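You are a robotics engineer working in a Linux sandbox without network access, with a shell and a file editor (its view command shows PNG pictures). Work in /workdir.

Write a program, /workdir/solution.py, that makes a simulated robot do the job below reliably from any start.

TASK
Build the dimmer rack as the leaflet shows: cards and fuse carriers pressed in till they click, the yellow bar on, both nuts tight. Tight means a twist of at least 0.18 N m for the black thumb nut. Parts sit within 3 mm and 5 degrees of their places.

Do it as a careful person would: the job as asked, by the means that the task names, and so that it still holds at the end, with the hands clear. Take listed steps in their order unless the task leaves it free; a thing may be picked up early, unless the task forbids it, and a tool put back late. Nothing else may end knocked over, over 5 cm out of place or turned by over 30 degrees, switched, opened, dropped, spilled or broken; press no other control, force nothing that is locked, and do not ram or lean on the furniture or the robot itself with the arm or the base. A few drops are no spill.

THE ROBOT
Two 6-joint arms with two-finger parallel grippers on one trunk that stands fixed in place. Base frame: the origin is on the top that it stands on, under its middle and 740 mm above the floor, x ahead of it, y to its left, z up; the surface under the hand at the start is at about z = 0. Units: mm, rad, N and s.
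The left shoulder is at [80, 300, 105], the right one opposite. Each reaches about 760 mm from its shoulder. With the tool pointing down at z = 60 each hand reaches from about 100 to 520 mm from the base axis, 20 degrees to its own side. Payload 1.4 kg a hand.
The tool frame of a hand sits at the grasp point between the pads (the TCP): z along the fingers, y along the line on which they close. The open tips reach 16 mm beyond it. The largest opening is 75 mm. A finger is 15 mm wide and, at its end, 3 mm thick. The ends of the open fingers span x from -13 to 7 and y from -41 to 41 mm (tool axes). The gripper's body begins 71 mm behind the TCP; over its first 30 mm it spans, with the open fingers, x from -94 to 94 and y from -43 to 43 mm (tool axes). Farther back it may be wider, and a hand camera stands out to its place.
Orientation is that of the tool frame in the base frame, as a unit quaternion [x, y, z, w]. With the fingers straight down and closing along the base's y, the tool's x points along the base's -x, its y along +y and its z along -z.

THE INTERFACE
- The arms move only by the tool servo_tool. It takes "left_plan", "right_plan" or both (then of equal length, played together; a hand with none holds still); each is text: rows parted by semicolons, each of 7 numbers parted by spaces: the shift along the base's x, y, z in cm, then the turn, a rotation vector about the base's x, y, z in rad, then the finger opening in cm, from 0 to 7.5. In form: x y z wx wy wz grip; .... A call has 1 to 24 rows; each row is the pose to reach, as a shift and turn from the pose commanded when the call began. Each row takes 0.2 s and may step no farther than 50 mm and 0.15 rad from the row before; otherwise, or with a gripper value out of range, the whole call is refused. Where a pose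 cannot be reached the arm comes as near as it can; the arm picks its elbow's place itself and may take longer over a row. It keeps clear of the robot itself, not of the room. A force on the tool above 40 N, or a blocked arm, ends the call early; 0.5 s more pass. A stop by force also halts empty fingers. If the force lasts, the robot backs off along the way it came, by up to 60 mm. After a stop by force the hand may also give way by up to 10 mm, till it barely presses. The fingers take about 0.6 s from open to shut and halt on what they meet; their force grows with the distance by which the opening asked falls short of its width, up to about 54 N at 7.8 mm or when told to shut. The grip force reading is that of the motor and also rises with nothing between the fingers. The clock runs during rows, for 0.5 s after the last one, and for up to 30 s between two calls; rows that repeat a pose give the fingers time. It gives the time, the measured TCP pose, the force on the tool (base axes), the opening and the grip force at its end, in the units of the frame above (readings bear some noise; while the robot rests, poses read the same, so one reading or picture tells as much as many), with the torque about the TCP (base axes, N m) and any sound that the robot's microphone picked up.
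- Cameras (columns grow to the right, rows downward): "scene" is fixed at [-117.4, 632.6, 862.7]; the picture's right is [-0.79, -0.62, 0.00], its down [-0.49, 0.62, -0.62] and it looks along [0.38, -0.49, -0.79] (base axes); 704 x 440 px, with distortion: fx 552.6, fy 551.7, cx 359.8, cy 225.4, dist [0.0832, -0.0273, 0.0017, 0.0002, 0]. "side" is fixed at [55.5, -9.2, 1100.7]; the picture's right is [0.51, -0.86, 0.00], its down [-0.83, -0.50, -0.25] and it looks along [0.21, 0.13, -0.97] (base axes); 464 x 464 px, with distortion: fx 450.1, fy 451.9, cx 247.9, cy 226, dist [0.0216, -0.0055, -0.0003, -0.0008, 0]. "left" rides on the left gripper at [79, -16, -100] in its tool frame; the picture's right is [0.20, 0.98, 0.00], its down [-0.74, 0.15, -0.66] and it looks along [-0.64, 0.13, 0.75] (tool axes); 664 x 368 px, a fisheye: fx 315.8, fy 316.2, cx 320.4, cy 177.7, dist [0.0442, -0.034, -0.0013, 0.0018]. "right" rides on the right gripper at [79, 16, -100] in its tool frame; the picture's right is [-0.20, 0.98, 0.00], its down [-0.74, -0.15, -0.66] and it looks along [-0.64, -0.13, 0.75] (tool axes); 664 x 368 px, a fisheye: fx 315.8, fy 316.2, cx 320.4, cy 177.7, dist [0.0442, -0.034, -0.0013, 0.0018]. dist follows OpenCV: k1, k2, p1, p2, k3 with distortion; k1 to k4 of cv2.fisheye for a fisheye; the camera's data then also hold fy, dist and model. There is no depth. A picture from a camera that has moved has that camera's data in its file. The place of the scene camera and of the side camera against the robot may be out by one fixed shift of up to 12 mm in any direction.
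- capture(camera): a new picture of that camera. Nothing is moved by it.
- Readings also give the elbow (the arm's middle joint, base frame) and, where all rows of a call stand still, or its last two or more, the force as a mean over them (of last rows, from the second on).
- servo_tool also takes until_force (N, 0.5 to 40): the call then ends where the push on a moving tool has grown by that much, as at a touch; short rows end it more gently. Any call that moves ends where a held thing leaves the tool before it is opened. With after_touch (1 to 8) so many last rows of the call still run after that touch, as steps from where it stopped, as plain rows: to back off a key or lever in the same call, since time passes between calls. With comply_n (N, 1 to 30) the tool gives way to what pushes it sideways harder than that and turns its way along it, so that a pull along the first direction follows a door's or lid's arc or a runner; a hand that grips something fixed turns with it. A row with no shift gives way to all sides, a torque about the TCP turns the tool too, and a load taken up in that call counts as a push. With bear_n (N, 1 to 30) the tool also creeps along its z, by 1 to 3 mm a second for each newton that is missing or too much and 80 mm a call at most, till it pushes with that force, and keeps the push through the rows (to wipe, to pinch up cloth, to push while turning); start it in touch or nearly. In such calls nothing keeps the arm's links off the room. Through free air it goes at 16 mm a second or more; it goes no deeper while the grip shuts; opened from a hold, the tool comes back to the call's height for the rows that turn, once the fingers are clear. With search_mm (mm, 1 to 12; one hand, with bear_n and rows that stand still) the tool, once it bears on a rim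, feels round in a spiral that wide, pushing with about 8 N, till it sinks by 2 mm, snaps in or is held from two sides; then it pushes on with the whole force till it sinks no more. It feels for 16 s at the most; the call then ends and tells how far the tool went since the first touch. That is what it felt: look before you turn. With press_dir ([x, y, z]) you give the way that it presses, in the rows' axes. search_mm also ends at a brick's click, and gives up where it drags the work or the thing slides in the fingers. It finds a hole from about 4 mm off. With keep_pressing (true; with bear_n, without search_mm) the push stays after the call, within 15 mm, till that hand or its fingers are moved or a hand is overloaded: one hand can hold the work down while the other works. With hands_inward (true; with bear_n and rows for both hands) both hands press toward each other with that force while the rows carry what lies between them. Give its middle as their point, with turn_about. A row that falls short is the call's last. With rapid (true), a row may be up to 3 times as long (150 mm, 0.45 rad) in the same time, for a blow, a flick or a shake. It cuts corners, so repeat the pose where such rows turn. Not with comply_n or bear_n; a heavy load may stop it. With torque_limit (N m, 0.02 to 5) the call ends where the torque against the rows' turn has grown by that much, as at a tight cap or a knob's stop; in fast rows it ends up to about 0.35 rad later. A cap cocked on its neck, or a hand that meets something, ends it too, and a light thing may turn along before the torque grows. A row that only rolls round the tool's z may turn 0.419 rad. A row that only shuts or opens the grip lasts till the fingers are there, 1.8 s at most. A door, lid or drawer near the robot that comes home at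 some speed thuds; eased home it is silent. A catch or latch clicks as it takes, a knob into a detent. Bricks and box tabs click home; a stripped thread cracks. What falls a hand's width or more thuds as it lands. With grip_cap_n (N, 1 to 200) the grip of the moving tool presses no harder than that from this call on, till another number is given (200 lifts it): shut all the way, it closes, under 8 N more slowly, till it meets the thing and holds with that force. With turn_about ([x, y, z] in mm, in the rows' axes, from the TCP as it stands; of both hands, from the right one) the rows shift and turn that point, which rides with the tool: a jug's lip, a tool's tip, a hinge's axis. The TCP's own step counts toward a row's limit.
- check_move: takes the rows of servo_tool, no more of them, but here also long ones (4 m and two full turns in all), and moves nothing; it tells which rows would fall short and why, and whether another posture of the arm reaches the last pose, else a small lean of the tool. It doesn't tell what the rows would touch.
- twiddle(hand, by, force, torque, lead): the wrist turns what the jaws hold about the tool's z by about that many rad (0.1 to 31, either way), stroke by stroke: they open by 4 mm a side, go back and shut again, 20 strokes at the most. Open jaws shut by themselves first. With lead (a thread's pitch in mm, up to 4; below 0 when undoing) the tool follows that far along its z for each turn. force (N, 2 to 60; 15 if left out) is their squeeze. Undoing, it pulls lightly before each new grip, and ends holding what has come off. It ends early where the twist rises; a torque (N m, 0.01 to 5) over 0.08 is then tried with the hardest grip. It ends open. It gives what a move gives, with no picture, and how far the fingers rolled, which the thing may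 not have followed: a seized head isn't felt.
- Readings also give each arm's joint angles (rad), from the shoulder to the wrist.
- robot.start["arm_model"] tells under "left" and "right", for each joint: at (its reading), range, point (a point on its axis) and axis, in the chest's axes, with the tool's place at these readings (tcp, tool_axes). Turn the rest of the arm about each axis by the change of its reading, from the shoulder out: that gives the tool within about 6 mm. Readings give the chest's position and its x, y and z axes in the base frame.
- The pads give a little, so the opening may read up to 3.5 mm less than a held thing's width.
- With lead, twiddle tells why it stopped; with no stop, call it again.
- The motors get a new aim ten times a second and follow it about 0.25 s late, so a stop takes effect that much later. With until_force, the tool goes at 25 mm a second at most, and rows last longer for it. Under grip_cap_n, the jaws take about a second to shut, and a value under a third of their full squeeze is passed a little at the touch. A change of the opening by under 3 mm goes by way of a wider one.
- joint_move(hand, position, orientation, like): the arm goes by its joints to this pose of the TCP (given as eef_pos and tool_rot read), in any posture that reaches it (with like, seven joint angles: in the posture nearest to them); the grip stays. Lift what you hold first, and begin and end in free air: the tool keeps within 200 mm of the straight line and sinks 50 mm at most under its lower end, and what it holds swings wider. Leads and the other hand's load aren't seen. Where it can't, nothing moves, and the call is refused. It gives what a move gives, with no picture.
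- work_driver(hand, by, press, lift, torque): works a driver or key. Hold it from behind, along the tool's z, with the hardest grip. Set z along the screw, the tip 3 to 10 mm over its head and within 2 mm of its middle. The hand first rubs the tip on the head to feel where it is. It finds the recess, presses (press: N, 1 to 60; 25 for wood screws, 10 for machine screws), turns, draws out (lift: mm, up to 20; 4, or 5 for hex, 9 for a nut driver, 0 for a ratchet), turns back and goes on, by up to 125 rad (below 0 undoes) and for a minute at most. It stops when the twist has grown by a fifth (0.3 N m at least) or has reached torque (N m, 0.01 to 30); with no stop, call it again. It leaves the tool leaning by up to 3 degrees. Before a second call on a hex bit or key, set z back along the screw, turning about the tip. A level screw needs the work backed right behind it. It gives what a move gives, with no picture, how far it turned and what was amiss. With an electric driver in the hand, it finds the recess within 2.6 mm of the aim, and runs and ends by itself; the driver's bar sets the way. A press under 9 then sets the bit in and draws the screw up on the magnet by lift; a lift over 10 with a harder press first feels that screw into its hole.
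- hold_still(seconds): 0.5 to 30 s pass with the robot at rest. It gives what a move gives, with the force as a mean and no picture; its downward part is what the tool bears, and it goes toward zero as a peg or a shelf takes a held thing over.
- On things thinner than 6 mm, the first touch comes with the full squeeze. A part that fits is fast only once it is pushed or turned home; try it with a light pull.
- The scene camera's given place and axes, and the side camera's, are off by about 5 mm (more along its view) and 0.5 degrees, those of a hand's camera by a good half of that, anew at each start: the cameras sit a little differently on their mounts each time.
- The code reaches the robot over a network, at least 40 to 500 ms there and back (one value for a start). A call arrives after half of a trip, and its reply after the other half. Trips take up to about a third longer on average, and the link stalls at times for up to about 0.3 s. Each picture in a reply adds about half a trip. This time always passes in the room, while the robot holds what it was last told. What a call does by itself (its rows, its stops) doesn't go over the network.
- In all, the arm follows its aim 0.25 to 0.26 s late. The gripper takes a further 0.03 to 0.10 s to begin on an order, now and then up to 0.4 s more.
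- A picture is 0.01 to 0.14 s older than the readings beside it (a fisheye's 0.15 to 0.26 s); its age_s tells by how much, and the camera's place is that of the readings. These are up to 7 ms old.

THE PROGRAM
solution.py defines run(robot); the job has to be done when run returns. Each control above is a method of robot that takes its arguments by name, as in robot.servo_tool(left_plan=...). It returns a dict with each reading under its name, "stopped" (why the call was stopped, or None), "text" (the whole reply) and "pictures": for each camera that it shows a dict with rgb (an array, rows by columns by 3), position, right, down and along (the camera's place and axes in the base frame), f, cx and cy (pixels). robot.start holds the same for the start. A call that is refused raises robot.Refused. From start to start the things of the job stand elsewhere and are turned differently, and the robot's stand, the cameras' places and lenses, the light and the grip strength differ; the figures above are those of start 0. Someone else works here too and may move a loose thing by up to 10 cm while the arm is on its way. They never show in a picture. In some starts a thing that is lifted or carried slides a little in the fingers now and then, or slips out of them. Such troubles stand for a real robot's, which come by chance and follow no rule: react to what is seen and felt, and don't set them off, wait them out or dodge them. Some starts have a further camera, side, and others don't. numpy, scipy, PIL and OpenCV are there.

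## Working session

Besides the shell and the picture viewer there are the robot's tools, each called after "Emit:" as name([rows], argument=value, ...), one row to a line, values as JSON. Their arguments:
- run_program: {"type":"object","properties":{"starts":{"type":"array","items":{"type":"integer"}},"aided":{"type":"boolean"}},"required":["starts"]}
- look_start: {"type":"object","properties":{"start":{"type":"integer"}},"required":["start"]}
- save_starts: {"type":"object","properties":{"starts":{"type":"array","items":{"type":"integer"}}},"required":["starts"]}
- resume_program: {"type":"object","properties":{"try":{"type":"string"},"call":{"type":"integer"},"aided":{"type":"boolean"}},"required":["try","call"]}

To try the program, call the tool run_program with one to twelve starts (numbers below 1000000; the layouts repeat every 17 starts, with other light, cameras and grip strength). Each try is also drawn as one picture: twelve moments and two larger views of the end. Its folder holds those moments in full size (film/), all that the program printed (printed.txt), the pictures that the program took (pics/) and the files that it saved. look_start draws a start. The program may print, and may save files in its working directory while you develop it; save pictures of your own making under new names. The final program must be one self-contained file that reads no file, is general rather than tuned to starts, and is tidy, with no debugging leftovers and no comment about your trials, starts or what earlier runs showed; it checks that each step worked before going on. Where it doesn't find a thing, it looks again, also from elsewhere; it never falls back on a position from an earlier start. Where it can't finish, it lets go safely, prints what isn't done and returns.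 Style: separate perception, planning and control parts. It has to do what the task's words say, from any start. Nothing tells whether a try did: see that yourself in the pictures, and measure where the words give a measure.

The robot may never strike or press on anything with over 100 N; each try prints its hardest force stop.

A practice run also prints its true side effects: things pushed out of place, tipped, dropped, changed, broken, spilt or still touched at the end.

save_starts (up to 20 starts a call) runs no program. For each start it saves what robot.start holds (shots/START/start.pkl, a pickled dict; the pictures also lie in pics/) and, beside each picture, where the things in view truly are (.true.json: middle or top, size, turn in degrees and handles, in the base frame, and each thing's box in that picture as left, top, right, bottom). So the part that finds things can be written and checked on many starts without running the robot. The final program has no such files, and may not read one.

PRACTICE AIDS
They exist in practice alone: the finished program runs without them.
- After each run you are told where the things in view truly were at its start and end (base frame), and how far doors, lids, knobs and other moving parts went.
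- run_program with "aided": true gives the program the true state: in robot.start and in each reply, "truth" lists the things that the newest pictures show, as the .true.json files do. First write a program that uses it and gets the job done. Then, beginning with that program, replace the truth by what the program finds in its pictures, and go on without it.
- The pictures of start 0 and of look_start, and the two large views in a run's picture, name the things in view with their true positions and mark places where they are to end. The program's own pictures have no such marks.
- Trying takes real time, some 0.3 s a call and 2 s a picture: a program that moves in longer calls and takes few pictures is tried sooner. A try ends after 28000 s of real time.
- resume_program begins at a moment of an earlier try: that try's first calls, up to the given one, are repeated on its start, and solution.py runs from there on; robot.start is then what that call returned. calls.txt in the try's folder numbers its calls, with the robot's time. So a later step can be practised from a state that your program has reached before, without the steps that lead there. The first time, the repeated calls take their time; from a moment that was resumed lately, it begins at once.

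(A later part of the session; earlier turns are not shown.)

```bash
cd /workdir; sed -n '1,50p' runs/029_start5114/dev.txt | grep -v capture | cut -c1-260; grep "c15[7-9] \|c16[01] " runs/029_start5107/dev.txt | cut -c1-300
```

```text
[2 c1 v0 cpu2]     servo_tool left {'left_plan': 12} t 3.0 F [0.0, -0.5, -0.4] Mz 0.05 gap 74.9 0.1  
[5 c2 v0 cpu2]     servo_tool right {'right_plan': 12} t 6.2 F [-1.1, -1.0, -0.2] Mz 0.04 gap 74.9 0.2  
[10 c3 v0 cpu2]     servo_tool left {'left_plan': 24} t 11.8 F [-0.5, 0.9, -0.8] Mz -0.02 gap 74.9 0.1  {'the left upper arm leant on something, up to 5 N': ''}
[13 c4 v0 cpu2]     servo_tool left {'left_plan': 11} t 14.7 F [0.1, -0.1, -1.4] Mz -0.03 gap 74.9 0.0  
[20 c5 v0 cpu2]     servo_tool left {'left_plan': 24} t 20.5 F [-1.7, 0.5, -2.1] Mz 0.01 gap 74.9 0.0  
[23 c6 v0 cpu2]     servo_tool left {'left_plan': 11} t 23.4 F [0.09, -0.21, 0.31] Mz 0.0 gap 74.9 0.0  
[29 c8 v1 cpu2]     servo_tool left {'left_plan': 14} t 27.4 F [-1.13, 2.21, -1.8] Mz 0.05 gap 74.9 0.0  
[38 c10 v2 cpu2]     servo_tool left {'left_plan': 24} t 33.3 F [-0.5, 0.4, -1.2] Mz 0.02 gap 74.9 0.0  
[42 c11 v2 cpu2]     servo_tool left {'left_plan': 10} t 36.1 F [0.12, -0.71, 0.35] Mz -0.02 gap 74.9 0.1  
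[48 c13 v3 cpu2]     servo_tool left {'left_plan': 24} t 38.1 F [0.1, -0.5, 1.2] Mz -0.01 gap 74.9 0.0 stopped in row 5 (left hand): the arm was blocked (upper arm on something outside); the commanded pose is now the measured one {'the left upper arm leant on 
[50 c14 v3 cpu2]     servo_tool left {'left_plan': 7} t 40.2 F [-0.2, -0.2, 0.0] Mz 0.02 gap 74.9 0.1  {'the left upper arm leant on something, up to 17 N': '', 'hardest press of base, trunk or arm so far': '43 N'}
[50 c14 v3 cpu2] TROUBLE the left arm was stopped on its way 
[53 c15 v3 cpu2]     servo_tool left {'left_plan': 24} t 42.2 F [0.0, 0.2, -0.2] Mz -0.01 gap 74.9 0.0 stopped in row 6 (left hand): the arm was blocked (upper arm on something outside); the commanded pose is now the measured one {'the left upper arm leant on 
[54 c16 v3 cpu2]     servo_tool right {'right_plan': 3} t 43.5 F [-0.32, -0.18, 0.14] Mz 0.02 gap 74.9 0.1  {'the left upper arm leant on something, up to 11 N': '', 'hardest press of base, trunk or arm so far': '43 N'}
[55 c17 v3 cpu3]     servo_tool left {'left_plan': 7} t 44.7 F [-0.2, 0.4, -0.5] Mz 0.01 gap 74.9 0.1 stopped in row 3 (left hand): the arm was blocked (upper arm on something outside); the commanded pose is now the measured one {'the left upper arm leant on s
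[56 c18 v3 cpu3]     servo_tool left {'left_plan': 3} t 46.1 F [-0.5, 1.1, -0.8] Mz -0.01 gap 74.9 0.0  {'the left upper arm leant on something, up to 13 N': '', 'hardest press of base, trunk or arm so far': '43 N'}
[59 c19 v3 cpu3]     servo_tool left {'left_plan': 7} t 47.6 F [0.0, 1.6, -2.1] Mz 0.0 gap 74.9 0.2 stopped in row 4 (left hand): the arm was blocked (upper arm on something outside); the commanded pose is now the measured one {'the left upper arm leant on som
[60 c20 v3 cpu3]     servo_tool left {'left_plan': 5} t 49.3 F [0.1, 0.7, -0.5] Mz -0.02 gap 74.9 0.2  {'the left upper arm leant on something, up to 13 N': '', 'hardest press of base, trunk or arm so far': '43 N'}
[62 c21 v3 cpu3]     servo_tool left {'left_plan': 7} t 51.4 F [0.33, -0.35, 0.42] Mz 0.01 gap 74.9 0.1  {'hardest press of base, trunk or arm so far': '43 N'}
[71 c23 v4 cpu3]     servo_tool left {'left_plan': 24} t 57.4 F [-0.2, 0.5, 0.5] Mz -0.05 gap 74.9 0.0  {'hardest press of base, trunk or arm so far': '43 N'}
[75 c24 v4 cpu3]     servo_tool left {'left_plan': 8} t 59.7 F [0.18, -0.54, 0.57] Mz -0.02 gap 74.9 0.0  {'hardest press of base, trunk or arm so far': '43 N'}
[81 c26 v5 cpu3]     servo_tool left {'left_plan': 10} t 62.8 F [-0.97, 1.31, -0.73] Mz -0.01 gap 74.9 0.2  {'hardest press of base, trunk or arm so far': '43 N'}
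[90 c28 v6 cpu3]     servo_tool left {'left_plan': 18} t 67.6 F [0.15, -0.4, -0.99] Mz 0.06 gap 74.9 0.0  {'hardest press of base, trunk or arm so far': '43 N'}
[96 c29 v6 cpu3]     servo_tool right {'right_plan': 18} t 72.0 F [-0.03, 0.01, -0.09] Mz -0.02 gap 74.9 0.1  {'hardest press of base, trunk or arm so far': '43 N'}
[104 c31 v7 cpu3]     servo_tool right {'right_plan': 14} t 76.0 F [0.1, 0.43, 0.14] Mz 0.03 gap 74.9 0.1  {'hardest press of base, trunk or arm so far': '43 N'}
[113 c33 v8 cpu3]     servo_tool right {'right_plan': 24} t 81.9 F [-0.7, 0.1, 0.5] Mz -0.03 gap 74.9 0.2  {'hardest press of base, trunk or arm so far': '43 N'}
[117 c34 v8 cpu3]     servo_tool right {'right_plan': 7} t 84.1 F [-0.24, -0.55, -0.78] Mz 0.01 gap 74.9 0.1  {'hardest press of base, trunk or arm so far': '43 N'}
[123 c36 v9 cpu3]     servo_tool right {'right_plan': 15} t 88.1 F [-0.22, 0.47, -0.17] Mz -0.01 gap 74.9 0.1  {'hardest press of base, trunk or arm so far': '43 N'}
[130 c37 v9 cpu5]     servo_tool left {'left_plan': 14} t 93.6 F [0.46, 0.58, 0.0] Mz 0.04 gap 74.9 0.1  {'hardest press of base, trunk or arm so far': '43 N'}
[134 c38 v10 cpu5]       look left share 0.80 off [-2.38 -0.81  0.91 -0.01  0.42 -0.09]
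[137 c39 v10 cpu5]     servo_tool left {'left_plan': 7} t 96.3 F [-1.0, -0.08, -0.71] Mz 0.0 gap 74.9 0.1  {'hardest press of base, trunk or arm so far': '43 N'}
[139 c40 v11 cpu5]       look left share 0.89 off [ 0.87 -3.54  0.2  -0.14 -0.07  0.21]
[144 c41 v11 cpu6]     servo_tool left {'left_plan': 14} t 100.4 F [0.07, -0.42, 0.39] Mz -0.03 gap 74.9 0.0  {'hardest press of base, trunk or arm so far': '43 N'}
[149 c42 v12 cpu6]       look left share 0.90 off [-0.23 -1.1  -0.78 -0.23  0.18 -0.03]
[155 c43 v12 cpu6]     servo_tool left {'left_plan': 20} t 105.0 F [-1.0, -0.2, 0.2] Mz 0.0 gap 74.9 0.1 stopped in row 17 (left hand): the arm was blocked (upper arm on something outside); the commanded pose is now the measured one {'the left upper arm leant 
[158 c44 v12 cpu6]     servo_tool left {'left_plan': 10} t 107.8 F [0.1, -0.7, 0.2] Mz 0.05 gap 74.9 0.1  {'the left upper arm leant on something, up to 20 N': '', 'hardest press of base, trunk or arm so far': '43 N'}
[165 c45 v12 cpu6]     servo_tool left {'left_plan': 24} t 113.5 F [-0.4, -0.4, -1.6] Mz 0.02 gap 74.9 0.1  {'hardest press of base, trunk or arm so far': '43 N'}
[171 c46 v12 cpu6]     servo_tool left {'left_plan': 23} t 118.8 F [-0.09, 0.28, 0.43] Mz 0.04 gap 74.9 0.0  {'hardest press of base, trunk or arm so far': '43 N'}
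[173 c47 v13 cpu6]       look left share 0.87 off [-0.05  0.5   1.1   0.15  0.41  0.21]
[180 c48 v13 cpu6]     servo_tool left {'left_plan': 24} t 125.0 F [0.0, 0.6, 0.3] Mz -0.01 gap 74.9 0.0  {'hardest press of base, trunk or arm so far': '43 N'}
[186 c49 v13 cpu6]     servo_tool left {'left_plan': 24} t 130.5 F [-0.5, 0.0, -1.2] Mz -0.01 gap 74.9 0.1  {'hardest press of base, trunk or arm so far': '43 N'}
[188 c50 v13 cpu6]     servo_tool left {'left_plan': 3} t 131.8 F [0.61, 0.12, 0.01] Mz -0.04 gap 74.9 0.0  {'hardest press of base, trunk or arm so far': '43 N'}
[191 c51 v14 cpu6]       look left share 0.81 off [-1.7   0.56 -0.09  0.23  0.03 -0.18]
[196 c52 v14 cpu6]     servo_tool left {'left_plan': 24} t 137.8 F [-0.3, -0.5, 0.8] Mz -0.04 gap 74.9 0.0  {'hardest press of base, trunk or arm so far': '43 N'}
[198 c53 v14 cpu6]     servo_tool left {'left_plan': 8} t 140.2 F [-0.68, 0.98, -0.83] Mz -0.01 gap 74.9 0.0  {'hardest press of base, trunk or arm so far': '43 N'}
[201 c54 v15 cpu6]       look left share 0.79 off [-0.06 -0.92 -1.41 -0.22 -0.12 -0.06]
[205 c55 v15 cpu7]     servo_tool left {'left_plan': 18} t 144.9 F [0.01, -0.93, 0.18] Mz 0.04 gap 74.9 0.0  {'hardest press of base, trunk or arm so far': '43 N'}
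[211 c56 v15 cpu7]     servo_tool right {'right_plan': 22} t 150.2 F [-0.15, 0.0, 0.48] Mz -0.02 gap 74.9 0.1  {'hardest press of base, trunk or arm so far': '43 N'}
[214 c57 v16 cpu7]       look right share 0.93 off [ 0.66 -7.2   7.26 -1.39  0.33 -0.11]
[220 c58 v16 cpu7]     servo_tool right {'right_plan': 23} t 156.0 F [0.92, 0.07, 0.55] Mz 0.01 gap 74.9 0.0  {'hardest press of base, trunk or arm so far': '43 N'}
[684 c157 v45 cpu53]     servo_tool left {'left_plan': 2} t 368.3 F [-0.33, -0.33, -0.07] Mz 0.01 gap 27.4 0.2  
[691 c158 v45 cpu53]     servo_tool right {'right_plan': 24} t 373.9 F [-0.9, -0.4, -2.5] Mz -0.02 gap 74.9 0.0  {'the right forearm leant on something, up to 35 N': ''}
[693 c159 v45 cpu53]     servo_tool right {'right_plan': 6} t 375.8 F [-0.3, 0.0, -0.6] Mz -0.02 gap 74.9 0.1  
[693 c159 v45 cpu53] TROUBLE the right arm was stopped on its way 
[698 c160 v45 cpu53]     servo_tool right {'right_plan': 16} t 379.9 F [0.34, 0.73, 0.8] Mz -0.01 gap 74.9 0.1  
[701 c161 v46 cpu53]       look right share 0.87 off [-0.49  0.53 -0.02 -0.05  0.19 -0.15]
```

```bash
cd /workdir; ls; ls dev dev/old | head -80; wc -l src/*.py solution.py
```

```text
dev
pics
runs
shots
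solution.py
src
start0
tmp
dev:
allfind.sh
ba.py
build.py
dry.py
ex1.py
ex2.py
ex3.py
ex4.py
ex5.py
ex6.py
exlib.py
explore_common.py
fake.py
findtest.py
fits.py
gauge.py
geo.py
geofit.py
hooks.py
kfit.py
layouts.py
lg.sh
load.py
mos.py
mosaic.py
names.py
old
partdata.py
plot.py
point.py
relocate.py
replay.py
sheet.py
sumrun.sh
survey.py
train.py
x_nut.py
x_self.py

dev/old:
solution_024.py
src_0017
src_020
src_022
src_022b
src_024
src_027
src_029
src_mid22
   172 src/a_base.py
   249 src/b_shapes.py
   268 src/c_view.py
   162 src/d_calib.py
   222 src/d_find.py
   191 src/e_scene.py
   184 src/f_plan.py
   363 src/f_plan2.py
   155 src/g_control.py
   200 src/h_job.py
   171 src/i_handle.py
   214 src/j_fit.py
   136 src/k_job.py
  2766 solution.py
  5453 total
```

```bash
cd /workdir; cat tmp/rows.py; python3 tmp/rows.py 029_start5107 158 2>&1 | tail -40
```

```text
# rows.py RUN CALL(1-based): clearance along the rows of a call
exec(open('/workdir/dev/point.py').read())
run,call=sys.argv[1],int(sys.argv[2])
job,sc,D=at(run,call)
name,args,reply=D['calls'][call-1]
hand=[k[:-5] for k in args if k.endswith('_plan')][0];arm=sc.arms[hand]
print('checkpoint',max(k for k in D['points'] if k<=call),hand,'aim',arm.aimed_tool[:3,3].round(),'gap',arm.gap)
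rows=np.array([[float(v) for v in r.split()] for r in args[hand+'_plan'].split(';')])
poses=pose(rot(rows[:,3:6])@arm.aim[:3,:3],arm.aim[:3,3]+10*rows[:,:3])
poses=np.r_[[arm.aim],poses]
poses=np.concatenate([blend(a,b,np.array([0,.5])) for a,b in zip(poses,poses[1:])])
q=inverse(hand,poses)[0]
for k in range(len(q)):
    T=arm.model.tool(q[k])
    print(k/2,T[:3,3].round(),T[:3,2].round(2),T[:3,0].round(2),[round(float(arm_clearance(arm.model,q[k][None],gripper_balls(hand,g),sc.things(),60.)[0]),1) for g in (arm.gap,10*rows[0,6])])
4.0 [-66.  -6. 241.] [ 0.8   0.29 -0.52] [ 0.5  -0.81  0.31] [52.9, 52.9]
4.5 [-60. -16. 260.] [ 0.82  0.3  -0.49] [ 0.47 -0.84  0.28] [57.0, 57.0]
5.0 [-55. -27. 278.] [ 0.83  0.3  -0.47] [ 0.45 -0.86  0.24] [60.0, 60.0]
5.5 [-50. -39. 295.] [ 0.84  0.3  -0.45] [ 0.43 -0.88  0.21] [60.0, 60.0]
6.0 [-46. -51. 313.] [ 0.85  0.3  -0.42] [ 0.4  -0.9   0.18] [60.0, 60.0]
6.5 [-42. -65. 330.] [ 0.87  0.3  -0.4 ] [ 0.38 -0.91  0.14] [60.0, 60.0]
7.0 [-39. -78. 347.] [ 0.88  0.29 -0.37] [ 0.35 -0.93  0.1 ] [60.0, 60.0]
7.5 [-37. -93. 363.] [ 0.89  0.29 -0.35] [ 0.33 -0.94  0.07] [60.0, 60.0]
8.0 [ -35. -107.  379.] [ 0.9   0.28 -0.32] [ 0.31 -0.95  0.03] [60.0, 60.0]
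8.5 [ -34. -123.  394.] [ 0.91  0.28 -0.3 ] [ 0.29 -0.96 -0.01] [60.0, 60.0]
9.0 [ -33. -139.  409.] [ 0.93  0.27 -0.27] [ 0.26 -0.96 -0.05] [60.0, 60.0]
9.5 [ -34. -156.  423.] [ 0.94  0.26 -0.24] [ 0.24 -0.97 -0.08] [60.0, 60.0]
10.0 [ -35. -172.  437.] [ 0.94  0.24 -0.22] [ 0.22 -0.97 -0.12] [60.0, 60.0]
10.5 [ -37. -190.  450.] [ 0.95  0.23 -0.19] [ 0.2  -0.97 -0.16] [60.0, 60.0]
11.0 [ -39. -207.  463.] [ 0.96  0.22 -0.16] [ 0.18 -0.96 -0.2 ] [60.0, 60.0]
11.5 [ -43. -225.  474.] [ 0.97  0.2  -0.14] [ 0.17 -0.96 -0.24] [60.0, 60.0]
12.0 [ -47. -243.  486.] [ 0.98  0.19 -0.11] [ 0.15 -0.95 -0.27] [60.0, 60.0]
12.5 [ -53. -262.  496.] [ 0.98  0.17 -0.08] [ 0.13 -0.94 -0.31] [60.0, 60.0]
13.0 [ -58. -280.  507.] [ 0.99  0.15 -0.06] [ 0.12 -0.93 -0.35] [60.0, 60.0]
13.5 [ -65. -299.  516.] [ 0.99  0.13 -0.03] [ 0.11 -0.92 -0.38] [60.0, 60.0]
14.0 [ -72. -317.  525.] [ 0.99  0.11 -0.  ] [ 0.1  -0.9  -0.42] [60.0, 60.0]
14.5 [ -80. -336.  533.] [1.   0.09 0.02] [ 0.09 -0.89 -0.45] [58.7, 58.7]
15.0 [ -89. -355.  540.] [1.   0.06 0.05] [ 0.08 -0.87 -0.49] [53.2, 53.2]
15.5 [ -99. -373.  546.] [1.   0.04 0.07] [ 0.07 -0.85 -0.52] [46.8, 46.8]
16.0 [-109. -391.  553.] [0.99 0.02 0.1 ] [ 0.07 -0.83 -0.55] [42.1, 42.1]
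16.5 [-120. -409.  557.] [ 0.99 -0.01  0.12] [ 0.07 -0.81 -0.59] [36.1, 36.1]
17.0 [-132. -427.  562.] [ 0.99 -0.03  0.15] [ 0.07 -0.79 -0.62] [32.4, 32.4]
17.5 [-139. -437.  564.] [ 0.99 -0.05  0.16] [ 0.07 -0.77 -0.63] [29.5, 29.5]
18.0 [-146. -446.  566.] [ 0.98 -0.06  0.17] [ 0.07 -0.76 -0.65] [27.7, 27.7]
18.5 [-134. -435.  563.] [ 0.99 -0.06  0.15] [ 0.05 -0.77 -0.63] [34.0, 34.0]
19.0 [-123. -424.  560.] [ 0.99 -0.05  0.13] [ 0.04 -0.79 -0.61] [38.6, 38.6]
19.5 [-106. -412.  554.] [ 1.   -0.05  0.09] [ 0.01 -0.8  -0.59] [42.6, 42.6]
20.0 [ -89. -400.  547.] [ 1.   -0.04  0.05] [-0.01 -0.82 -0.57] [50.0, 50.0]
20.5 [ -72. -391.  537.] [ 1.   -0.04 -0.  ] [-0.03 -0.83 -0.56] [56.5, 56.5]
21.0 [ -54. -382.  528.] [ 1.   -0.04 -0.05] [-0.06 -0.84 -0.54] [60.0, 60.0]
21.5 [ -37. -377.  516.] [ 0.99 -0.04 -0.1 ] [-0.09 -0.84 -0.53] [60.0, 60.0]
22.0 [ -19. -372.  503.] [ 0.99 -0.04 -0.15] [-0.12 -0.85 -0.52] [60.0, 60.0]
22.5 [  -3. -370.  489.] [ 0.98 -0.05 -0.2 ] [-0.15 -0.85 -0.51] [60.0, 60.0]
23.0 [  13. -368.  475.] [ 0.97 -0.05 -0.25] [-0.18 -0.85 -0.5 ] [60.0, 60.0]
23.5 [  19. -368.  470.] [ 0.96 -0.05 -0.27] [-0.19 -0.85 -0.5 ] [60.0, 60.0]
```

```bash
cd /workdir; cat src/a_base.py
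```

```text
import collections
import functools
import math

import cv2
import numpy as np
from scipy import ndimage
from scipy.spatial import ConvexHull
from scipy.spatial.transform import Rotation

# =====================================================================================
# Geometry helpers (mm, rad; poses are 4 x 4 matrices)
# =====================================================================================

EX, EY, EZ = np.eye(3)
ORIGIN = np.eye(4)
HANDS = ("left", "right")


def other_hand(hand):
    return "right" if hand == "left" else "left"


def unit(v):
    v = np.asarray(v, float)
    return v / np.maximum(np.linalg.norm(v, axis=-1, keepdims=True), 1e-12)


def rot(vector):
    return Rotation.from_rotvec(np.asarray(vector, float)).as_matrix()


def rotvec(matrix):
    return Rotation.from_matrix(matrix).as_rotvec()


def pose(R=np.eye(3), p=(0.0, 0.0, 0.0)):
    R, p = np.asarray(R, float), np.asarray(p, float)
    T = np.zeros(np.broadcast_shapes(R.shape[:-2], p.shape[:-1]) + (4, 4))
    T[..., :3, :3], T[..., :3, 3], T[..., 3, 3] = R, p, 1.0
    return T


def shift(x=0.0, y=0.0, z=0.0):
    return pose(p=(x, y, z))


def spin(axis, angle):
    return pose(rot(np.multiply.outer(angle, axis)))


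def inv(T):
    R = np.swapaxes(T[..., :3, :3], -1, -2)
    return pose(R, -(R @ T[..., :3, 3:])[..., 0])


def apply(T, points):
    """Points (n x 3) moved by a pose, or by each of a stack of poses."""
    points = np.asarray(points, float)
    if points.ndim == 1:
        return T[..., :3, :3] @ points + T[..., :3, 3]
    return points @ np.swapaxes(T[..., :3, :3], -1, -2) + T[..., None, :3, 3]


def moved(T, by):
    """The pose shifted along the axes that it is given in."""
    return pose(T[..., :3, :3], T[..., :3, 3] + by)


def small(step):
    """The pose for a shift and a rotation vector, given as six numbers."""
    step = np.asarray(step, float)
    return pose(rot(step[..., 3:].reshape(-1, 3)).reshape(step.shape[:-1] + (3, 3)), step[..., :3])


def six(T):
    return np.concatenate([T[..., :3, 3], rotvec(T[..., :3, :3].reshape(-1, 3, 3)).reshape(T.shape[:-2] + (3,))], -1)


def frame(z, y_hint):
    """Axes with the given z and a y as near to the hint as can be."""
    z = unit(z)
    x = unit(np.cross(y_hint, z))
    return np.stack([x, np.cross(z, x), np.broadcast_to(z, x.shape)], axis=-1)


def gap_between(A, B):
    """Distance and angle between two poses."""
    cosine = ((A[..., :3, :3] * B[..., :3, :3]).sum(axis=(-1, -2)) - 1) / 2
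    return np.linalg.norm(A[..., :3, 3] - B[..., :3, 3], axis=-1), np.arccos(np.clip(cosine, -1, 1))


def blend(A, B, share):
    turn = rotvec(B[:3, :3] @ A[:3, :3].T)
    share = np.asarray(share, float)
    return pose(rot(np.multiply.outer(share, turn)) @ A[:3, :3],
                A[:3, 3] + np.multiply.outer(share, B[:3, 3] - A[:3, 3]))


# =====================================================================================
# Arm kinematics. Both arms use one convention: yaw, three pitches, wrist yaw, roll.
# =====================================================================================

ARM_BASE = {"left": np.array([60.0, 300.0, 105.0]), "right": np.array([60.0, -300.0, 105.0])}
SHOULDER_OUT, UPPER_ARM, FOREARM, WRIST_LINK = 20.0, 264.0, (245.0, 60.0), 74.0
WRIST_TO_TCP = np.array([44.0, 0.0, 166.3])
TOOL_AT_ZERO = np.array([[0.0, 0.0, 1.0], [0.0, 1.0, 0.0], [-1.0, 0.0, 0.0]])
JOINT_LOW = np.array([-2.5, -1.5359, -1.5359, -1.5359, -1.5359, -2.0595])
JOINT_HIGH = np.array([2.5, 2.0595, 1.4835, 1.5359, 1.5359, 2.0595])


def axis_turn(axis, angle):
    c, s = np.cos(angle), np.sin(angle)
    i, j = (axis + 1) % 3, (axis + 2) % 3
    R = np.zeros(np.shape(angle) + (3, 3))
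    R[..., axis, axis], R[..., i, i], R[..., j, j], R[..., i, j], R[..., j, i] = 1.0, c, c, -s, s
    return R


def arm_chain(hand, q):
    """Shoulder, elbow, forearm end and wrist points, the joint axes and the tool's pose."""
    q = np.asarray(q, float)
    R1 = axis_turn(2, q[..., 0])
    R2 = R1 @ axis_turn(1, q[..., 1])
    R3 = R2 @ axis_turn(1, q[..., 2])
    R4 = R3 @ axis_turn(1, q[..., 3])
    R5 = R4 @ axis_turn(2, q[..., 4])
    tool = R5 @ axis_turn(0, q[..., 5]) @ TOOL_AT_ZERO
    shoulder = ARM_BASE[hand] + SHOULDER_OUT * R1[..., 0]
    elbow = shoulder + UPPER_ARM * R2[..., 2]
    fore = elbow + FOREARM[0] * R3[..., 0] + FOREARM[1] * R3[..., 2]
    wrist = fore + WRIST_LINK * R4[..., 0]
    points = np.stack([shoulder, elbow, fore, wrist], axis=-2)
    axes = np.stack([R1[..., 2], R1[..., 1], R1[..., 1], R1[..., 1], R4[..., 2], R5[..., 0]], axis=-2)
    return points, axes, pose(tool, wrist + tool @ WRIST_TO_TCP)


def forward(hand, q):
    return arm_chain(hand, q)[2]


def inverse(hand, T):
    """Joint angles for tool poses, and their least distance from a joint's end (below 0: out of reach)."""
    R = T[..., :3, :3]
    wrist = T[..., :3, 3] - R @ WRIST_TO_TCP - ARM_BASE[hand]
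    yaw = np.arctan2(wrist[..., 1], wrist[..., 0])
    M = axis_turn(2, -yaw) @ R @ TOOL_AT_ZERO.T
    wrist_yaw = np.arcsin(np.clip(M[..., 1, 0], -1, 1))
    pitch = np.arctan2(-M[..., 2, 0], M[..., 0, 0])
    pitch = np.where(pitch < -2.0, pitch + 2 * math.pi, pitch)
    roll = np.arctan2(-M[..., 1, 2], M[..., 1, 1])
    out = np.hypot(wrist[..., 0], wrist[..., 1]) - SHOULDER_OUT - WRIST_LINK * np.cos(pitch)
    up = wrist[..., 2] + WRIST_LINK * np.sin(pitch)
    span, fore = np.hypot(out, up), math.hypot(*FOREARM)
    cosine = (span ** 2 - UPPER_ARM ** 2 - fore ** 2) / (2 * UPPER_ARM * fore)
    bend = np.arccos(np.clip(cosine, -1, 1))
    shoulder = np.arctan2(out, up) - np.arctan2(fore * np.sin(bend), UPPER_ARM + fore * np.cos(bend))
    elbow = bend - math.atan2(FOREARM[0], FOREARM[1])
    q = np.stack([yaw, shoulder, elbow, pitch - shoulder - elbow, wrist_yaw, roll], axis=-1)
    margin = np.minimum(q - JOINT_LOW, JOINT_HIGH - q).min(axis=-1)
    return q, np.minimum(margin, np.where(cosine > 0.9, 3.0 * (0.96 - cosine), 1.0))


def gravity_torques(hand, q):
    """The torques (N m) with which the arm's own weight loads its joints."""
    points, axes, tool = arm_chain(hand, q)
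    shoulder, elbow, fore, wrist = np.moveaxis(points, -2, 0)
    weights = [(11.8, (shoulder + elbow) / 2), (9.8, (elbow + fore) / 2), (3.9, fore), (3.9, wrist),
               (7.8, apply(tool, (30.0, 0.0, -100.0)))]
    levers = [sum(weight * (at - pivot) for weight, at in weights[first:]) for pivot, first in
              zip((shoulder, shoulder, elbow, fore, wrist, wrist), (0, 0, 1, 3, 4, 4))]
    return (np.cross(np.stack(levers, axis=-2), -EZ) * axes).sum(axis=-1) / 1000
```

```bash
cd /workdir; cat src/f_plan.py src/g_control.py
```

```text
# =====================================================================================
# Planning, part 1: clearance, paths and places to look from
# =====================================================================================

TRAVEL_MARGIN, WIDE_MARGIN = 18.0, 48.0
REST = np.array([0.0, -0.62, -0.3, 1.3, 0.0, 0.0])
JOINT_COST = np.array([1.0, 1.0, 0.8, 0.5, 0.5, 0.4])
# Balls that fill the arm: the link, how far along it, and the radius.
LINK_BALLS = np.array([(0, 0.62, 42), (0, 0.8, 42), (0, 1.0, 50), (1, 0.2, 46), (1, 0.4, 42), (1, 0.6, 42),
                       (1, 0.8, 42), (1, 1.0, 48), (2, 0.5, 42), (2, 1.0, 38), (3, 1.0, 42)])


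def ball_clearance(centres, radii, obstacles, within):
    """The least distance of each row of balls from the obstacles, at most the given bound."""
    best = np.full(len(centres), within, np.float32)
    for group in (radii < 6, radii >= 6):
        if group.any() and len(centres):
            points, size = np.float32(centres[:, group]), np.float32(radii[group])
            reach = within + size.max()
            low, high = points.min(axis=1) - reach, points.max(axis=1) + reach
            for body, T in obstacles:
                middle = apply(T, body.middle)
                near = np.flatnonzero(np.linalg.norm(middle - np.clip(middle, low, high), axis=1) < body.radius)
                if len(near):
                    local = (points[near] - np.float32(T[:3, 3])) @ np.float32(T[:3, :3])
                    best[near] = np.minimum(best[near], (body.distance(local, reach) - size).min(axis=1))
    return best


def guard_clearance(hand, q, opening):
    """How far a hand is from where the robot halts it to guard the arms' feet, its upper arm and the stand."""
    starts, ends, _, tool = link_ends(hand, q)
    out = 0.35 * opening
    balls = np.array([(0, 11 + out, 4, 20), (0, -11 - out, 4, 20), (-10, 17 + out, -55, 31), (-10, -17 - out, -55, 31),
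                      (-50, 0, -66, 70), (-44, 0, -130, 30), (*MOUNT[hand][:2, 3], -112, 25)])
    centres = np.concatenate([apply(tool, balls[:, :3]), ends[:, 1:3]], axis=1)
    rods = [(starts[:, :1], ends[:, :1], 36), (30 * EX, 400 * EZ - 153 * EX, 25)]
    for base in ARM_BASE.values():
        rods += [(base + (14, -86, -61), base + (14, 86, -61), 16), (base - 29 * EZ, base - 10 * EZ, 48)]
    room = np.inf
    for a, b, radius in rods:
        share = np.clip(((centres - a) * (b - a)).sum(axis=-1) / ((b - a) ** 2).sum(axis=-1), 0, 1)
        room = np.minimum(room, np.linalg.norm(centres - a - share[..., None] * (b - a), axis=-1) - radius)
    return (room - np.r_[balls[:, 3], 58, 35]).min(axis=1)


def arm_clearance(model, q, balls, obstacles, within=30.0):
    """The least distance from the obstacles for an arm at some joint readings, with balls that ride on its tool
    (a fingertip first)."""
    starts, ends, _, tool = link_ends(model.hand, q + model.bend(q))
    link, share = LINK_BALLS[:, 0].astype(int), LINK_BALLS[:, 1:2]
    centres = np.concatenate([apply(tool, balls[:, :3]), starts[:, link] * (1 - share) + ends[:, link] * share], 1)
    room = ball_clearance(apply(model.base, centres), np.r_[balls[:, 3], LINK_BALLS[:, 2]], obstacles, within)
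    return np.minimum(room, 3 * (guard_clearance(model.hand, q, 2 * balls[0, 1]) - 3))


def joint_distance(a, b):
    return np.linalg.norm((b - a) * JOINT_COST, axis=-1)


def joint_line(a, b, step=0.035):
    return np.linspace(a, b, int(joint_distance(a, b) / step) + 2)


def plan_path(model, start, goal, balls, obstacles, rng, margin):
    """Joint readings along a way that keeps clear by a margin, or by half of it if need be.
    Near its ends it may be as tight as they are; what they graze is no excuse for grazing anything else.
    None if no way is found."""
    ends, groups = np.array([start, goal]), [[]]
    for thing in obstacles:
        if arm_clearance(model, ends, balls, [thing], 5.0).min() < 4:
            groups.append([thing])
        else:
            groups[0].append(thing)
    end_rooms, end_tools = [arm_clearance(model, ends, balls, group, margin + 2) for group in groups], model.tool(ends)

    def free_part(a, b):
        """The line from a to b as far as it is free, and whether that is all of it."""
        line = joint_line(a, b)
        away = np.array([np.add(*np.multiply(gap_between(model.tool(line), T), [[1], [80]])) for T in end_tools])
        tight = np.any([arm_clearance(model, line, balls, group, needed + 1)
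                        < np.minimum(needed, (rooms[:, None] - 1.5 + 0.12 * away).min(axis=0))
                        for group, rooms in zip(groups, end_rooms)], axis=0)
        return line[:np.argmax(np.r_[tight, True])], not tight.any()

    def stations(count):
        """Free joint readings, some between the ends and drawn back, some above either end; the nearest first."""
        share = np.clip(rng.uniform(-0.4, 1.4, (count, 1)), 0, 1)
        between = start + share * (goal - start) + rng.uniform(0.1, 1.2, (count, 1)) * (
            rng.normal(0, 0.25, (count, 6)) / JOINT_COST + (0, -0.4, -0.15, 0, 0, 0))
        lifts = rng.uniform(15, 130, (count // 4, 1, 1)) * (EZ + rng.normal(0, 0.3, (count // 4, 2, 3)))
        above = model.joints(moved(end_tools, lifts).reshape(-1, 4, 4))[0]
        q = np.clip(np.r_[between, above], JOINT_LOW + 0.08, JOINT_HIGH - 0.08)
        q = q[model.joints(model.tool(q))[1] > 0.02]
        q = q[arm_clearance(model, q, balls, obstacles, needed + 1) > needed]
        return q[np.argsort(joint_distance(start, q) + joint_distance(q, goal))]

    def grow(ways, target):
        """Carries the nearest of some ways on towards a target. Gives it, and whether it has got there."""
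        way = min(ways, key=lambda way: joint_distance(way[-1], target))
        line, arrived = free_part(way[-1], target)
        if arrived or len(line) > 6:
            way = way + [line[-1 if arrived else -4]]
            ways.append(way)
        return way, arrived

    def shortened(way):
        if len(way) < 3:
            return way
        skip = next((k for k in range(len(way) - 1, 1, -1) if free_part(way[0], way[k])[1]), 1)
        return way[:1] + shortened(way[skip:])

    needed, forward_ways, backward_ways = margin, [[start]], [[goal]]
    if free_part(start, goal)[1]:
        return ends
    for needed in margin * np.array([1, 1, 1, 0.8, 0.65, 0.5, 0.5, 0.5]):
        for target in stations(16):
            there, back = grow(forward_ways, target)[0], grow(backward_ways, target)[0]
            if free_part(there[-1], back[-1])[1]:
                return np.array(shortened(there + back[::-1]))
    return None


class Sight:
    """Points that are to be seen, and how well the views so far pin each of them down."""

    def __init__(self, points, distance, normals=None):
        self.points, self.distance, self.normals = np.asarray(points, float), distance, normals
        self.information = np.tile(np.eye(3) / 4, (len(self.points), 1, 1))

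    def quality(self, cameras, lens, free_cells):
        """How well each camera would show each point if nothing but its own fingers were in the way."""
        seen = apply(inv(cameras), self.points)
        pixels, span = lens.project(seen), np.linalg.norm(seen, axis=-1)
        column, row = np.moveaxis(np.clip(pixels // 2, 0, np.array(free_cells.shape[::-1]) - 1).astype(int), -1, 0)
        rays = (self.points - cameras[:, None, :3, 3]) / span[..., None]
        facing = np.clip(-1.5 * (rays * (EZ if self.normals is None else self.normals)).sum(axis=-1), 0, 1)
        return free_cells[row, column] * facing * np.minimum(self.distance / span, 1.15) ** 2, rays, span

    def unhidden(self, camera, rays, span, things):
        return cast(things, camera[:3, 3], rays)[0] > span - 3

    def gain(self, quality, rays):
        doubt = np.linalg.inv(self.information)
        across = np.trace(doubt, axis1=1, axis2=2) - np.einsum("...pi,pij,...pj->...p", rays, doubt, rays)
        return np.log1p(quality * across).mean(axis=-1)

    def note(self, camera, lens, free_cells, things):
        quality, rays, span = (a[0] for a in self.quality(camera[None], lens, free_cells))
        quality = quality * self.unhidden(camera, rays, span, things)
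        self.information += quality[:, None, None] * (np.eye(3) - rays[:, :, None] * rays[:, None])

    def drop_seen(self):
        """Keeps only the points that have hardly been seen so far."""
        seen = np.trace(self.information, axis1=1, axis2=2)
        kept = seen < seen.min() + 0.6
        self.points, self.information = self.points[kept], self.information[kept]


def plan_views(model, now, sight, lens, free_cells, balls, obstacles, things, rng):
    """Joint readings from which the camera adds most to the sight, the best first, with their gains."""
    count = 5000
    doubt = np.trace(np.linalg.inv(sight.information), axis1=1, axis2=2)
    aims = sight.points[rng.choice(len(doubt), count, p=doubt / doubt.sum())]
    rays = unit(rng.normal(0, 1, (count, 3)) * (1, 1, 0.5) - 1.1 * EZ)
    clear = lens.cell_rays[(free_cells > 0.9) & (lens.cell_rays[..., 2] > 0.85)]
    turns = frame(rays, rng.normal(0, 1, (count, 3))) @ np.swapaxes(frame(rng.choice(clear, count), EY), 1, 2)
    cameras = pose(turns, aims - rays * sight.distance * rng.uniform(0.85, 1.5, (count, 1)))
    q, margin = model.joints(cameras @ inv(model.mount))
    usable = np.flatnonzero((margin > 0.07) & (abs(q[:, 0]) < 1.7) & (rays[:, 2] < -0.1))[:500]
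    q, cameras = q[usable], cameras[usable]
    if not len(q):
        return []
    free = np.flatnonzero(arm_clearance(model, q, balls, obstacles, TRAVEL_MARGIN + 1) > TRAVEL_MARGIN)
    q, cameras = q[free], cameras[free]
    quality, rays, span = sight.quality(cameras, lens, free_cells)
    handy = 1 / (1 + 0.08 * joint_distance(now, q))
    ranked = []
    for k in np.argsort(-sight.gain(quality, rays) * handy)[:20]:
        gain = sight.gain(quality[k] * sight.unhidden(cameras[k], rays[k], span[k], things), rays[k])
        ranked.append((gain * handy[k], q[k]))
    return sorted(ranked, key=lambda pair: -pair[0])


# =====================================================================================
# Control: rows for the arms, in true poses
# =====================================================================================

ROW_MM, ROW_RAD, ROWS_A_CALL, EMPTY_GAP = 44.0, 0.13, 24, 0.6
STIFFNESS = np.array([80.0, 80.0, 80.0, 10.0, 10.0, 10.0])
STICTION = np.radians([0.25, 0.4, 0.45, -0.45, 0.45, 0.45])


class Trouble(Exception):
    """A step has not worked. If things may not be as they are thought to be, it tells around which point."""

    def __init__(self, text, near=None):
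        super().__init__(text)
        self.near = near


class Arm:
    """One arm: its last readings, what it was told last, and what it holds."""

    def __init__(self, robot, hand, model, arms):
        self.robot, self.hand, self.model, self.arms = robot, hand, model, arms
        self.opening, self.offsets, self.clicks, self.wary = FULL_OPENING, [np.zeros(3)], 0, False
        self.load = self.hold = self.held_by = None
        self.take(robot.start)
        self.aim = self.read

    def take(self, reply):
        R = Rotation.from_quat(reply[self.hand + "_tool_rot"]).as_matrix()
        self.raw, self.gap = pose(R, reply[self.hand + "_eef_pos"]), reply[self.hand + "_finger_gap"]
        self.force = np.array(reply.get(self.hand + "_mean force", reply[self.hand + "_force"]))
        self.torque = np.array(reply[self.hand + "_ft_torque"])

    @property
    def read(self):
        return moved(self.raw, -np.mean(self.offsets[-4:], axis=0))

    @property
    def q(self):
        return inverse(self.hand, self.read)[0]

    @property
    def tool(self):
        return self.model.tool(self.q)

    @property
    def aimed_q(self):
        return inverse(self.hand, self.aim)[0]

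    @property
    def aimed_tool(self):
        return self.model.tool(self.aimed_q)

    def picture(self):
        """Takes a picture; the camera's place in it is a finer reading of the hand than the usual one."""
        picture = self.robot.capture(camera=self.hand)["pictures"][self.hand]
        axes = Rotation.from_matrix(np.array([picture[key] for key in ("right", "down", "along")]).T).as_matrix()
        read = pose(axes, picture["position"]) @ inv(MOUNT[self.hand])
        offset = self.raw[:3, 3] - read[:3, 3]
        if np.linalg.norm(offset) < 4:
            self.offsets.append(offset)
        self.raw = moved(read, np.mean(self.offsets[-4:], axis=0))
        return picture

    def send(self, rows, **options):
        """Plays rows of joint readings. Tells whether the arm was stopped or held up."""
        for first in range(0, len(rows), ROWS_A_CALL):
            poses = forward(self.hand, np.array(rows[first:first + ROWS_A_CALL]))
            numbers = np.c_[(poses[:, :3, 3] - self.aim[:3, 3]) / 10, rotvec(poses[:, :3, :3] @ self.aim[:3, :3].T),
                            np.full(len(poses), self.opening / 10)]
            plan = ";".join(" ".join("%.4f" % value for value in row) for row in numbers)
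            try:
                reply = self.robot.servo_tool(**{self.hand + "_plan": plan}, **options)
            except self.robot.Refused as refusal:
                raise Trouble("the %s arm refused to move: %s" % (self.hand, refusal))
            for arm in self.arms.values():
                arm.take(reply)
            self.clicks += any(sound in str(reply.get("heard")) for sound in ("snap", "click"))
            short = any("out of reach" in key for key in reply) and np.linalg.norm(self.force) < 5
            self.aim = self.read if reply["stopped"] or short else poses[-1]
            if self.load and self.gap < EMPTY_GAP:
                part, self.load = self.load, None
                part.T = self.tool @ self.hold
                raise Trouble("the %s has slipped out" % part.kind, self.tool[:3, 3])
            if (reply["stopped"] or any("leant on something" in key for key in reply)
                    or short and gap_between(self.read, poses[-1])[0] > 8):
                return True
        return False

    def follow(self, path, pace=1.0, rest=1, dwell=0.0, **options):
        """Goes through joint readings, easing in and out. Pace is a share of the highest usual speed;
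        it dwells for so many rows at each corner and rests for so many at the end."""
        path = np.concatenate([joint_line(a, b, 0.01) for a, b in zip(np.r_[[self.aimed_q], path], path)])
        poses = forward(self.hand, path)
        distance, angle = gap_between(poses[:-1], poses[1:])
        rows = np.maximum(distance / ROW_MM, angle / ROW_RAD) / pace + dwell * (distance < 1e-6)
        way = np.r_[0, np.cumsum(rows + 1e-9)]
        count = int(way[-1]) + 2
        steps = np.minimum(np.minimum(np.arange(count), np.arange(count)[::-1]) + 1, 2.0)
        marks = np.r_[np.cumsum(steps) / steps.sum(), np.ones(rest)] * way[-1]
        return self.send(np.stack([np.interp(marks, way, q) for q in path.T], 1), **options)

    def joints(self, poses):
        q, margin = self.model.joints(poses)
        if np.min(margin) < -0.02:
            raise Trouble("the %s hand can't reach that far" % self.hand)
        return np.clip(q, JOINT_LOW + 0.004, JOINT_HIGH - 0.004)

    def line(self, T, speed=100.0, **options):
        """Takes the tool straight to a true pose, at so many mm a second."""
        return self.follow(self.joints(blend(self.aimed_tool, T, np.linspace(0, 1, 9)[1:])),
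                           0.2 * speed / ROW_MM, **options)

    def settle(self, T, tolerance=1.0, tries=3):
        """Makes up for the joints' friction till the tool rests at a true pose, or touches something."""
        for _ in range(tries):
            distance, angle = gap_between(self.tool, T)
            log('         settle', self.tool[:3, 3] - T[:3, 3])  # DEV
            if distance < tolerance and angle < 0.012 * tolerance or np.linalg.norm(self.force) > 3.5:
                break
            self.aim = self.read
            self.line(T, 40.0)

    def centre(self, T):
        """Goes to a true pose nearby and shakes the joints' friction off, so that they rest where they are told to."""
        q, start = self.joints(T), self.aimed_q
        steps = int(np.abs(q - start).max() / 0.02) + 1
        rows = np.r_[np.linspace(start, q, steps + 1)[1:], q + np.outer(1.7 * (-0.8) ** np.arange(8), STICTION), [q]]
        self.send(np.clip(rows, JOINT_LOW + 0.004, JOINT_HIGH - 0.004))
        log('         centre', self.tool[:3, 3] - T[:3, 3], np.degrees(rotvec(self.tool[:3, :3] @ T[:3, :3].T)))  # DEV
        if np.linalg.norm(self.force) < 3.5:
            self.aim = blend(self.aim, self.read, 0.7)

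    def stir(self, tool, depth, radius, rock):
        """Sinks to some depth below a true pose in small circles, rocking about the upright by so much a mm."""
        rows = np.arange(ROWS_A_CALL)
        height = np.interp(rows, [0, 3, 12, 23], [3, 0, -0.7 * depth, -depth])
        reach = np.interp(rows, [0, 3, 16, 19, 23], [1.5, 2, radius, radius, 0.5])
        turns = axis_turn(2, rock * reach * np.sin(0.65 * rows + 1))
        shifts = np.c_[reach * np.cos(rows * math.pi / 3), reach * np.sin(rows * math.pi / 3), height]
        return self.send(self.joints(pose(turns @ tool[:3, :3], tool[:3, 3] + shifts)))

    def push(self, force):
        """Bears straight down on what the fingertips touch, by straining each joint just as much as that takes."""
        points, axes, tool = arm_chain(self.hand, self.q)
        pivots = np.r_[[ARM_BASE[self.hand]], points, points[3:]]
        give = (np.cross(apply(tool, PAD_Z * EZ) - pivots, -force / 1000 * EZ) * axes).sum(axis=1) / STIFFNESS
        q = np.clip(self.q + give, JOINT_LOW + 0.004, JOINT_HIGH - 0.004)
        return self.follow([q], 0.2, rest=3)

    def grip(self, opening, **options):
        self.opening = float(np.clip(opening, 0, FULL_OPENING))
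        return self.send([self.aimed_q] * 2, **options)
```

```bash
cd /workdir; grep -n "" runs/029_start5107/dev.txt | grep -n -i -E "c15[0-9]|c16[0-3]|leant" | cut -c1-260 | head -40; sed -n 150,162p runs/029_start5107/calls.txt | cut -c1-200
```

```text
232:232:[658 c150 v43 cpu48]     servo_tool left {'left_plan': 7} t 354.3 F [1.13, -0.45, 12.41] Mz -0.01 gap 43.3 54.2  {'heard': 'snap'}
233:233:[658 c150 v43 cpu48]       pressed 16.0 (0, np.float64(117.74958408180873)) F [ 1.13 -0.45 12.41] ('power', [351.0, 175.0, 72.0], -90.0, 1)
234:234:[664 c151 v43 cpu48]     servo_tool left {'left_plan': 11} t 357.2 F [1.14, 0.01, 4.3] Mz -0.09 gap 43.3 54.3  
235:235:[669 c152 v43 cpu48]     servo_tool left {'left_plan': 8} t 359.5 F [0.11, -0.72, -2.36] Mz 0.0 gap 43.3 53.5  
236:236:[670 c153 v43 cpu48]     servo_tool left {'left_plan': 2} t 360.6 F [-0.51, -0.13, -0.82] Mz -0.02 gap 49.4 0.1  
237:237:[672 c154 v43 cpu48]     servo_tool left {'left_plan': 5} t 362.3 F [-0.2, -0.1, -0.4] Mz 0.04 gap 49.4 0.0  
238:238:[674 c155 v44 cpu48]       look left share 0.75 off [ 0.26 -1.28 -0.39 -0.14 -0.15  0.16]
239:239:[676 c156 v45 cpu49]       look right share 0.81 off [-0.22  0.03 -0.33  0.04  0.04 -0.08]
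240:240:[676 c156 v45 cpu49]       locate power card gain 1.98 share 0.78 cells 4022 by [-0.07  0.65  0.68  0.92  0.58  0.38]
241:241:[676 c156 v45 cpu49]       confirm the power card in slot 1 True (np.float64(0.4648502134554977), np.float64(0.660424384804287)) True ('power', [351.0, 175.0, 72.0], -90.0, 1)
242:242:[676 c156 v45 cpu49] CHECKPOINT the triac card in slot 2
243:243:[680 c156 v45 cpu53]   route triac card [ -4.91 309.15  60.64] pick left fit the triac card in slot 2 cost 1.2 w11@[ 9.  0. 92.] z[ 0.5  0.  -0.9] x[-0.9  0.  -0.5] False [-20.    30.   122.39]
244:244:[684 c157 v45 cpu53]     servo_tool left {'left_plan': 2} t 368.3 F [-0.33, -0.33, -0.07] Mz 0.01 gap 27.4 0.2  
245:245:[691 c158 v45 cpu53]     servo_tool right {'right_plan': 24} t 373.9 F [-0.9, -0.4, -2.5] Mz -0.02 gap 74.9 0.0  {'the right forearm leant on something, up to 35 N': ''}
246:246:[693 c159 v45 cpu53]     servo_tool right {'right_plan': 6} t 375.8 F [-0.3, 0.0, -0.6] Mz -0.02 gap 74.9 0.1  
247:247:[693 c159 v45 cpu53] TROUBLE the right arm was stopped on its way 
248:248:[698 c160 v45 cpu53]     servo_tool right {'right_plan': 16} t 379.9 F [0.34, 0.73, 0.8] Mz -0.01 gap 74.9 0.1  
249:249:[701 c161 v46 cpu53]       look right share 0.87 off [-0.49  0.53 -0.02 -0.05  0.19 -0.15]
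250:250:[706 c162 v46 cpu53]     servo_tool right {'right_plan': 24} t 386.0 F [-0.5, 0.9, -1.0] Mz 0.04 gap 74.9 0.1  
251:251:[708 c163 v46 cpu53]     servo_tool right {'right_plan': 8} t 388.3 F [-0.53, -0.1, -0.37] Mz 0.03 gap 74.9 0.2  
150 354.3 s servo_tool
151 357.2 s servo_tool
152 359.5 s servo_tool
153 360.6 s servo_tool
154 362.3 s servo_tool
155 362.5 s capture
156 362.9 s capture
157 368.3 s servo_tool
158 373.9 s servo_tool
159 375.8 s servo_tool
160 379.9 s servo_tool
161 380.1 s capture
162 386.0 s servo_tool
```

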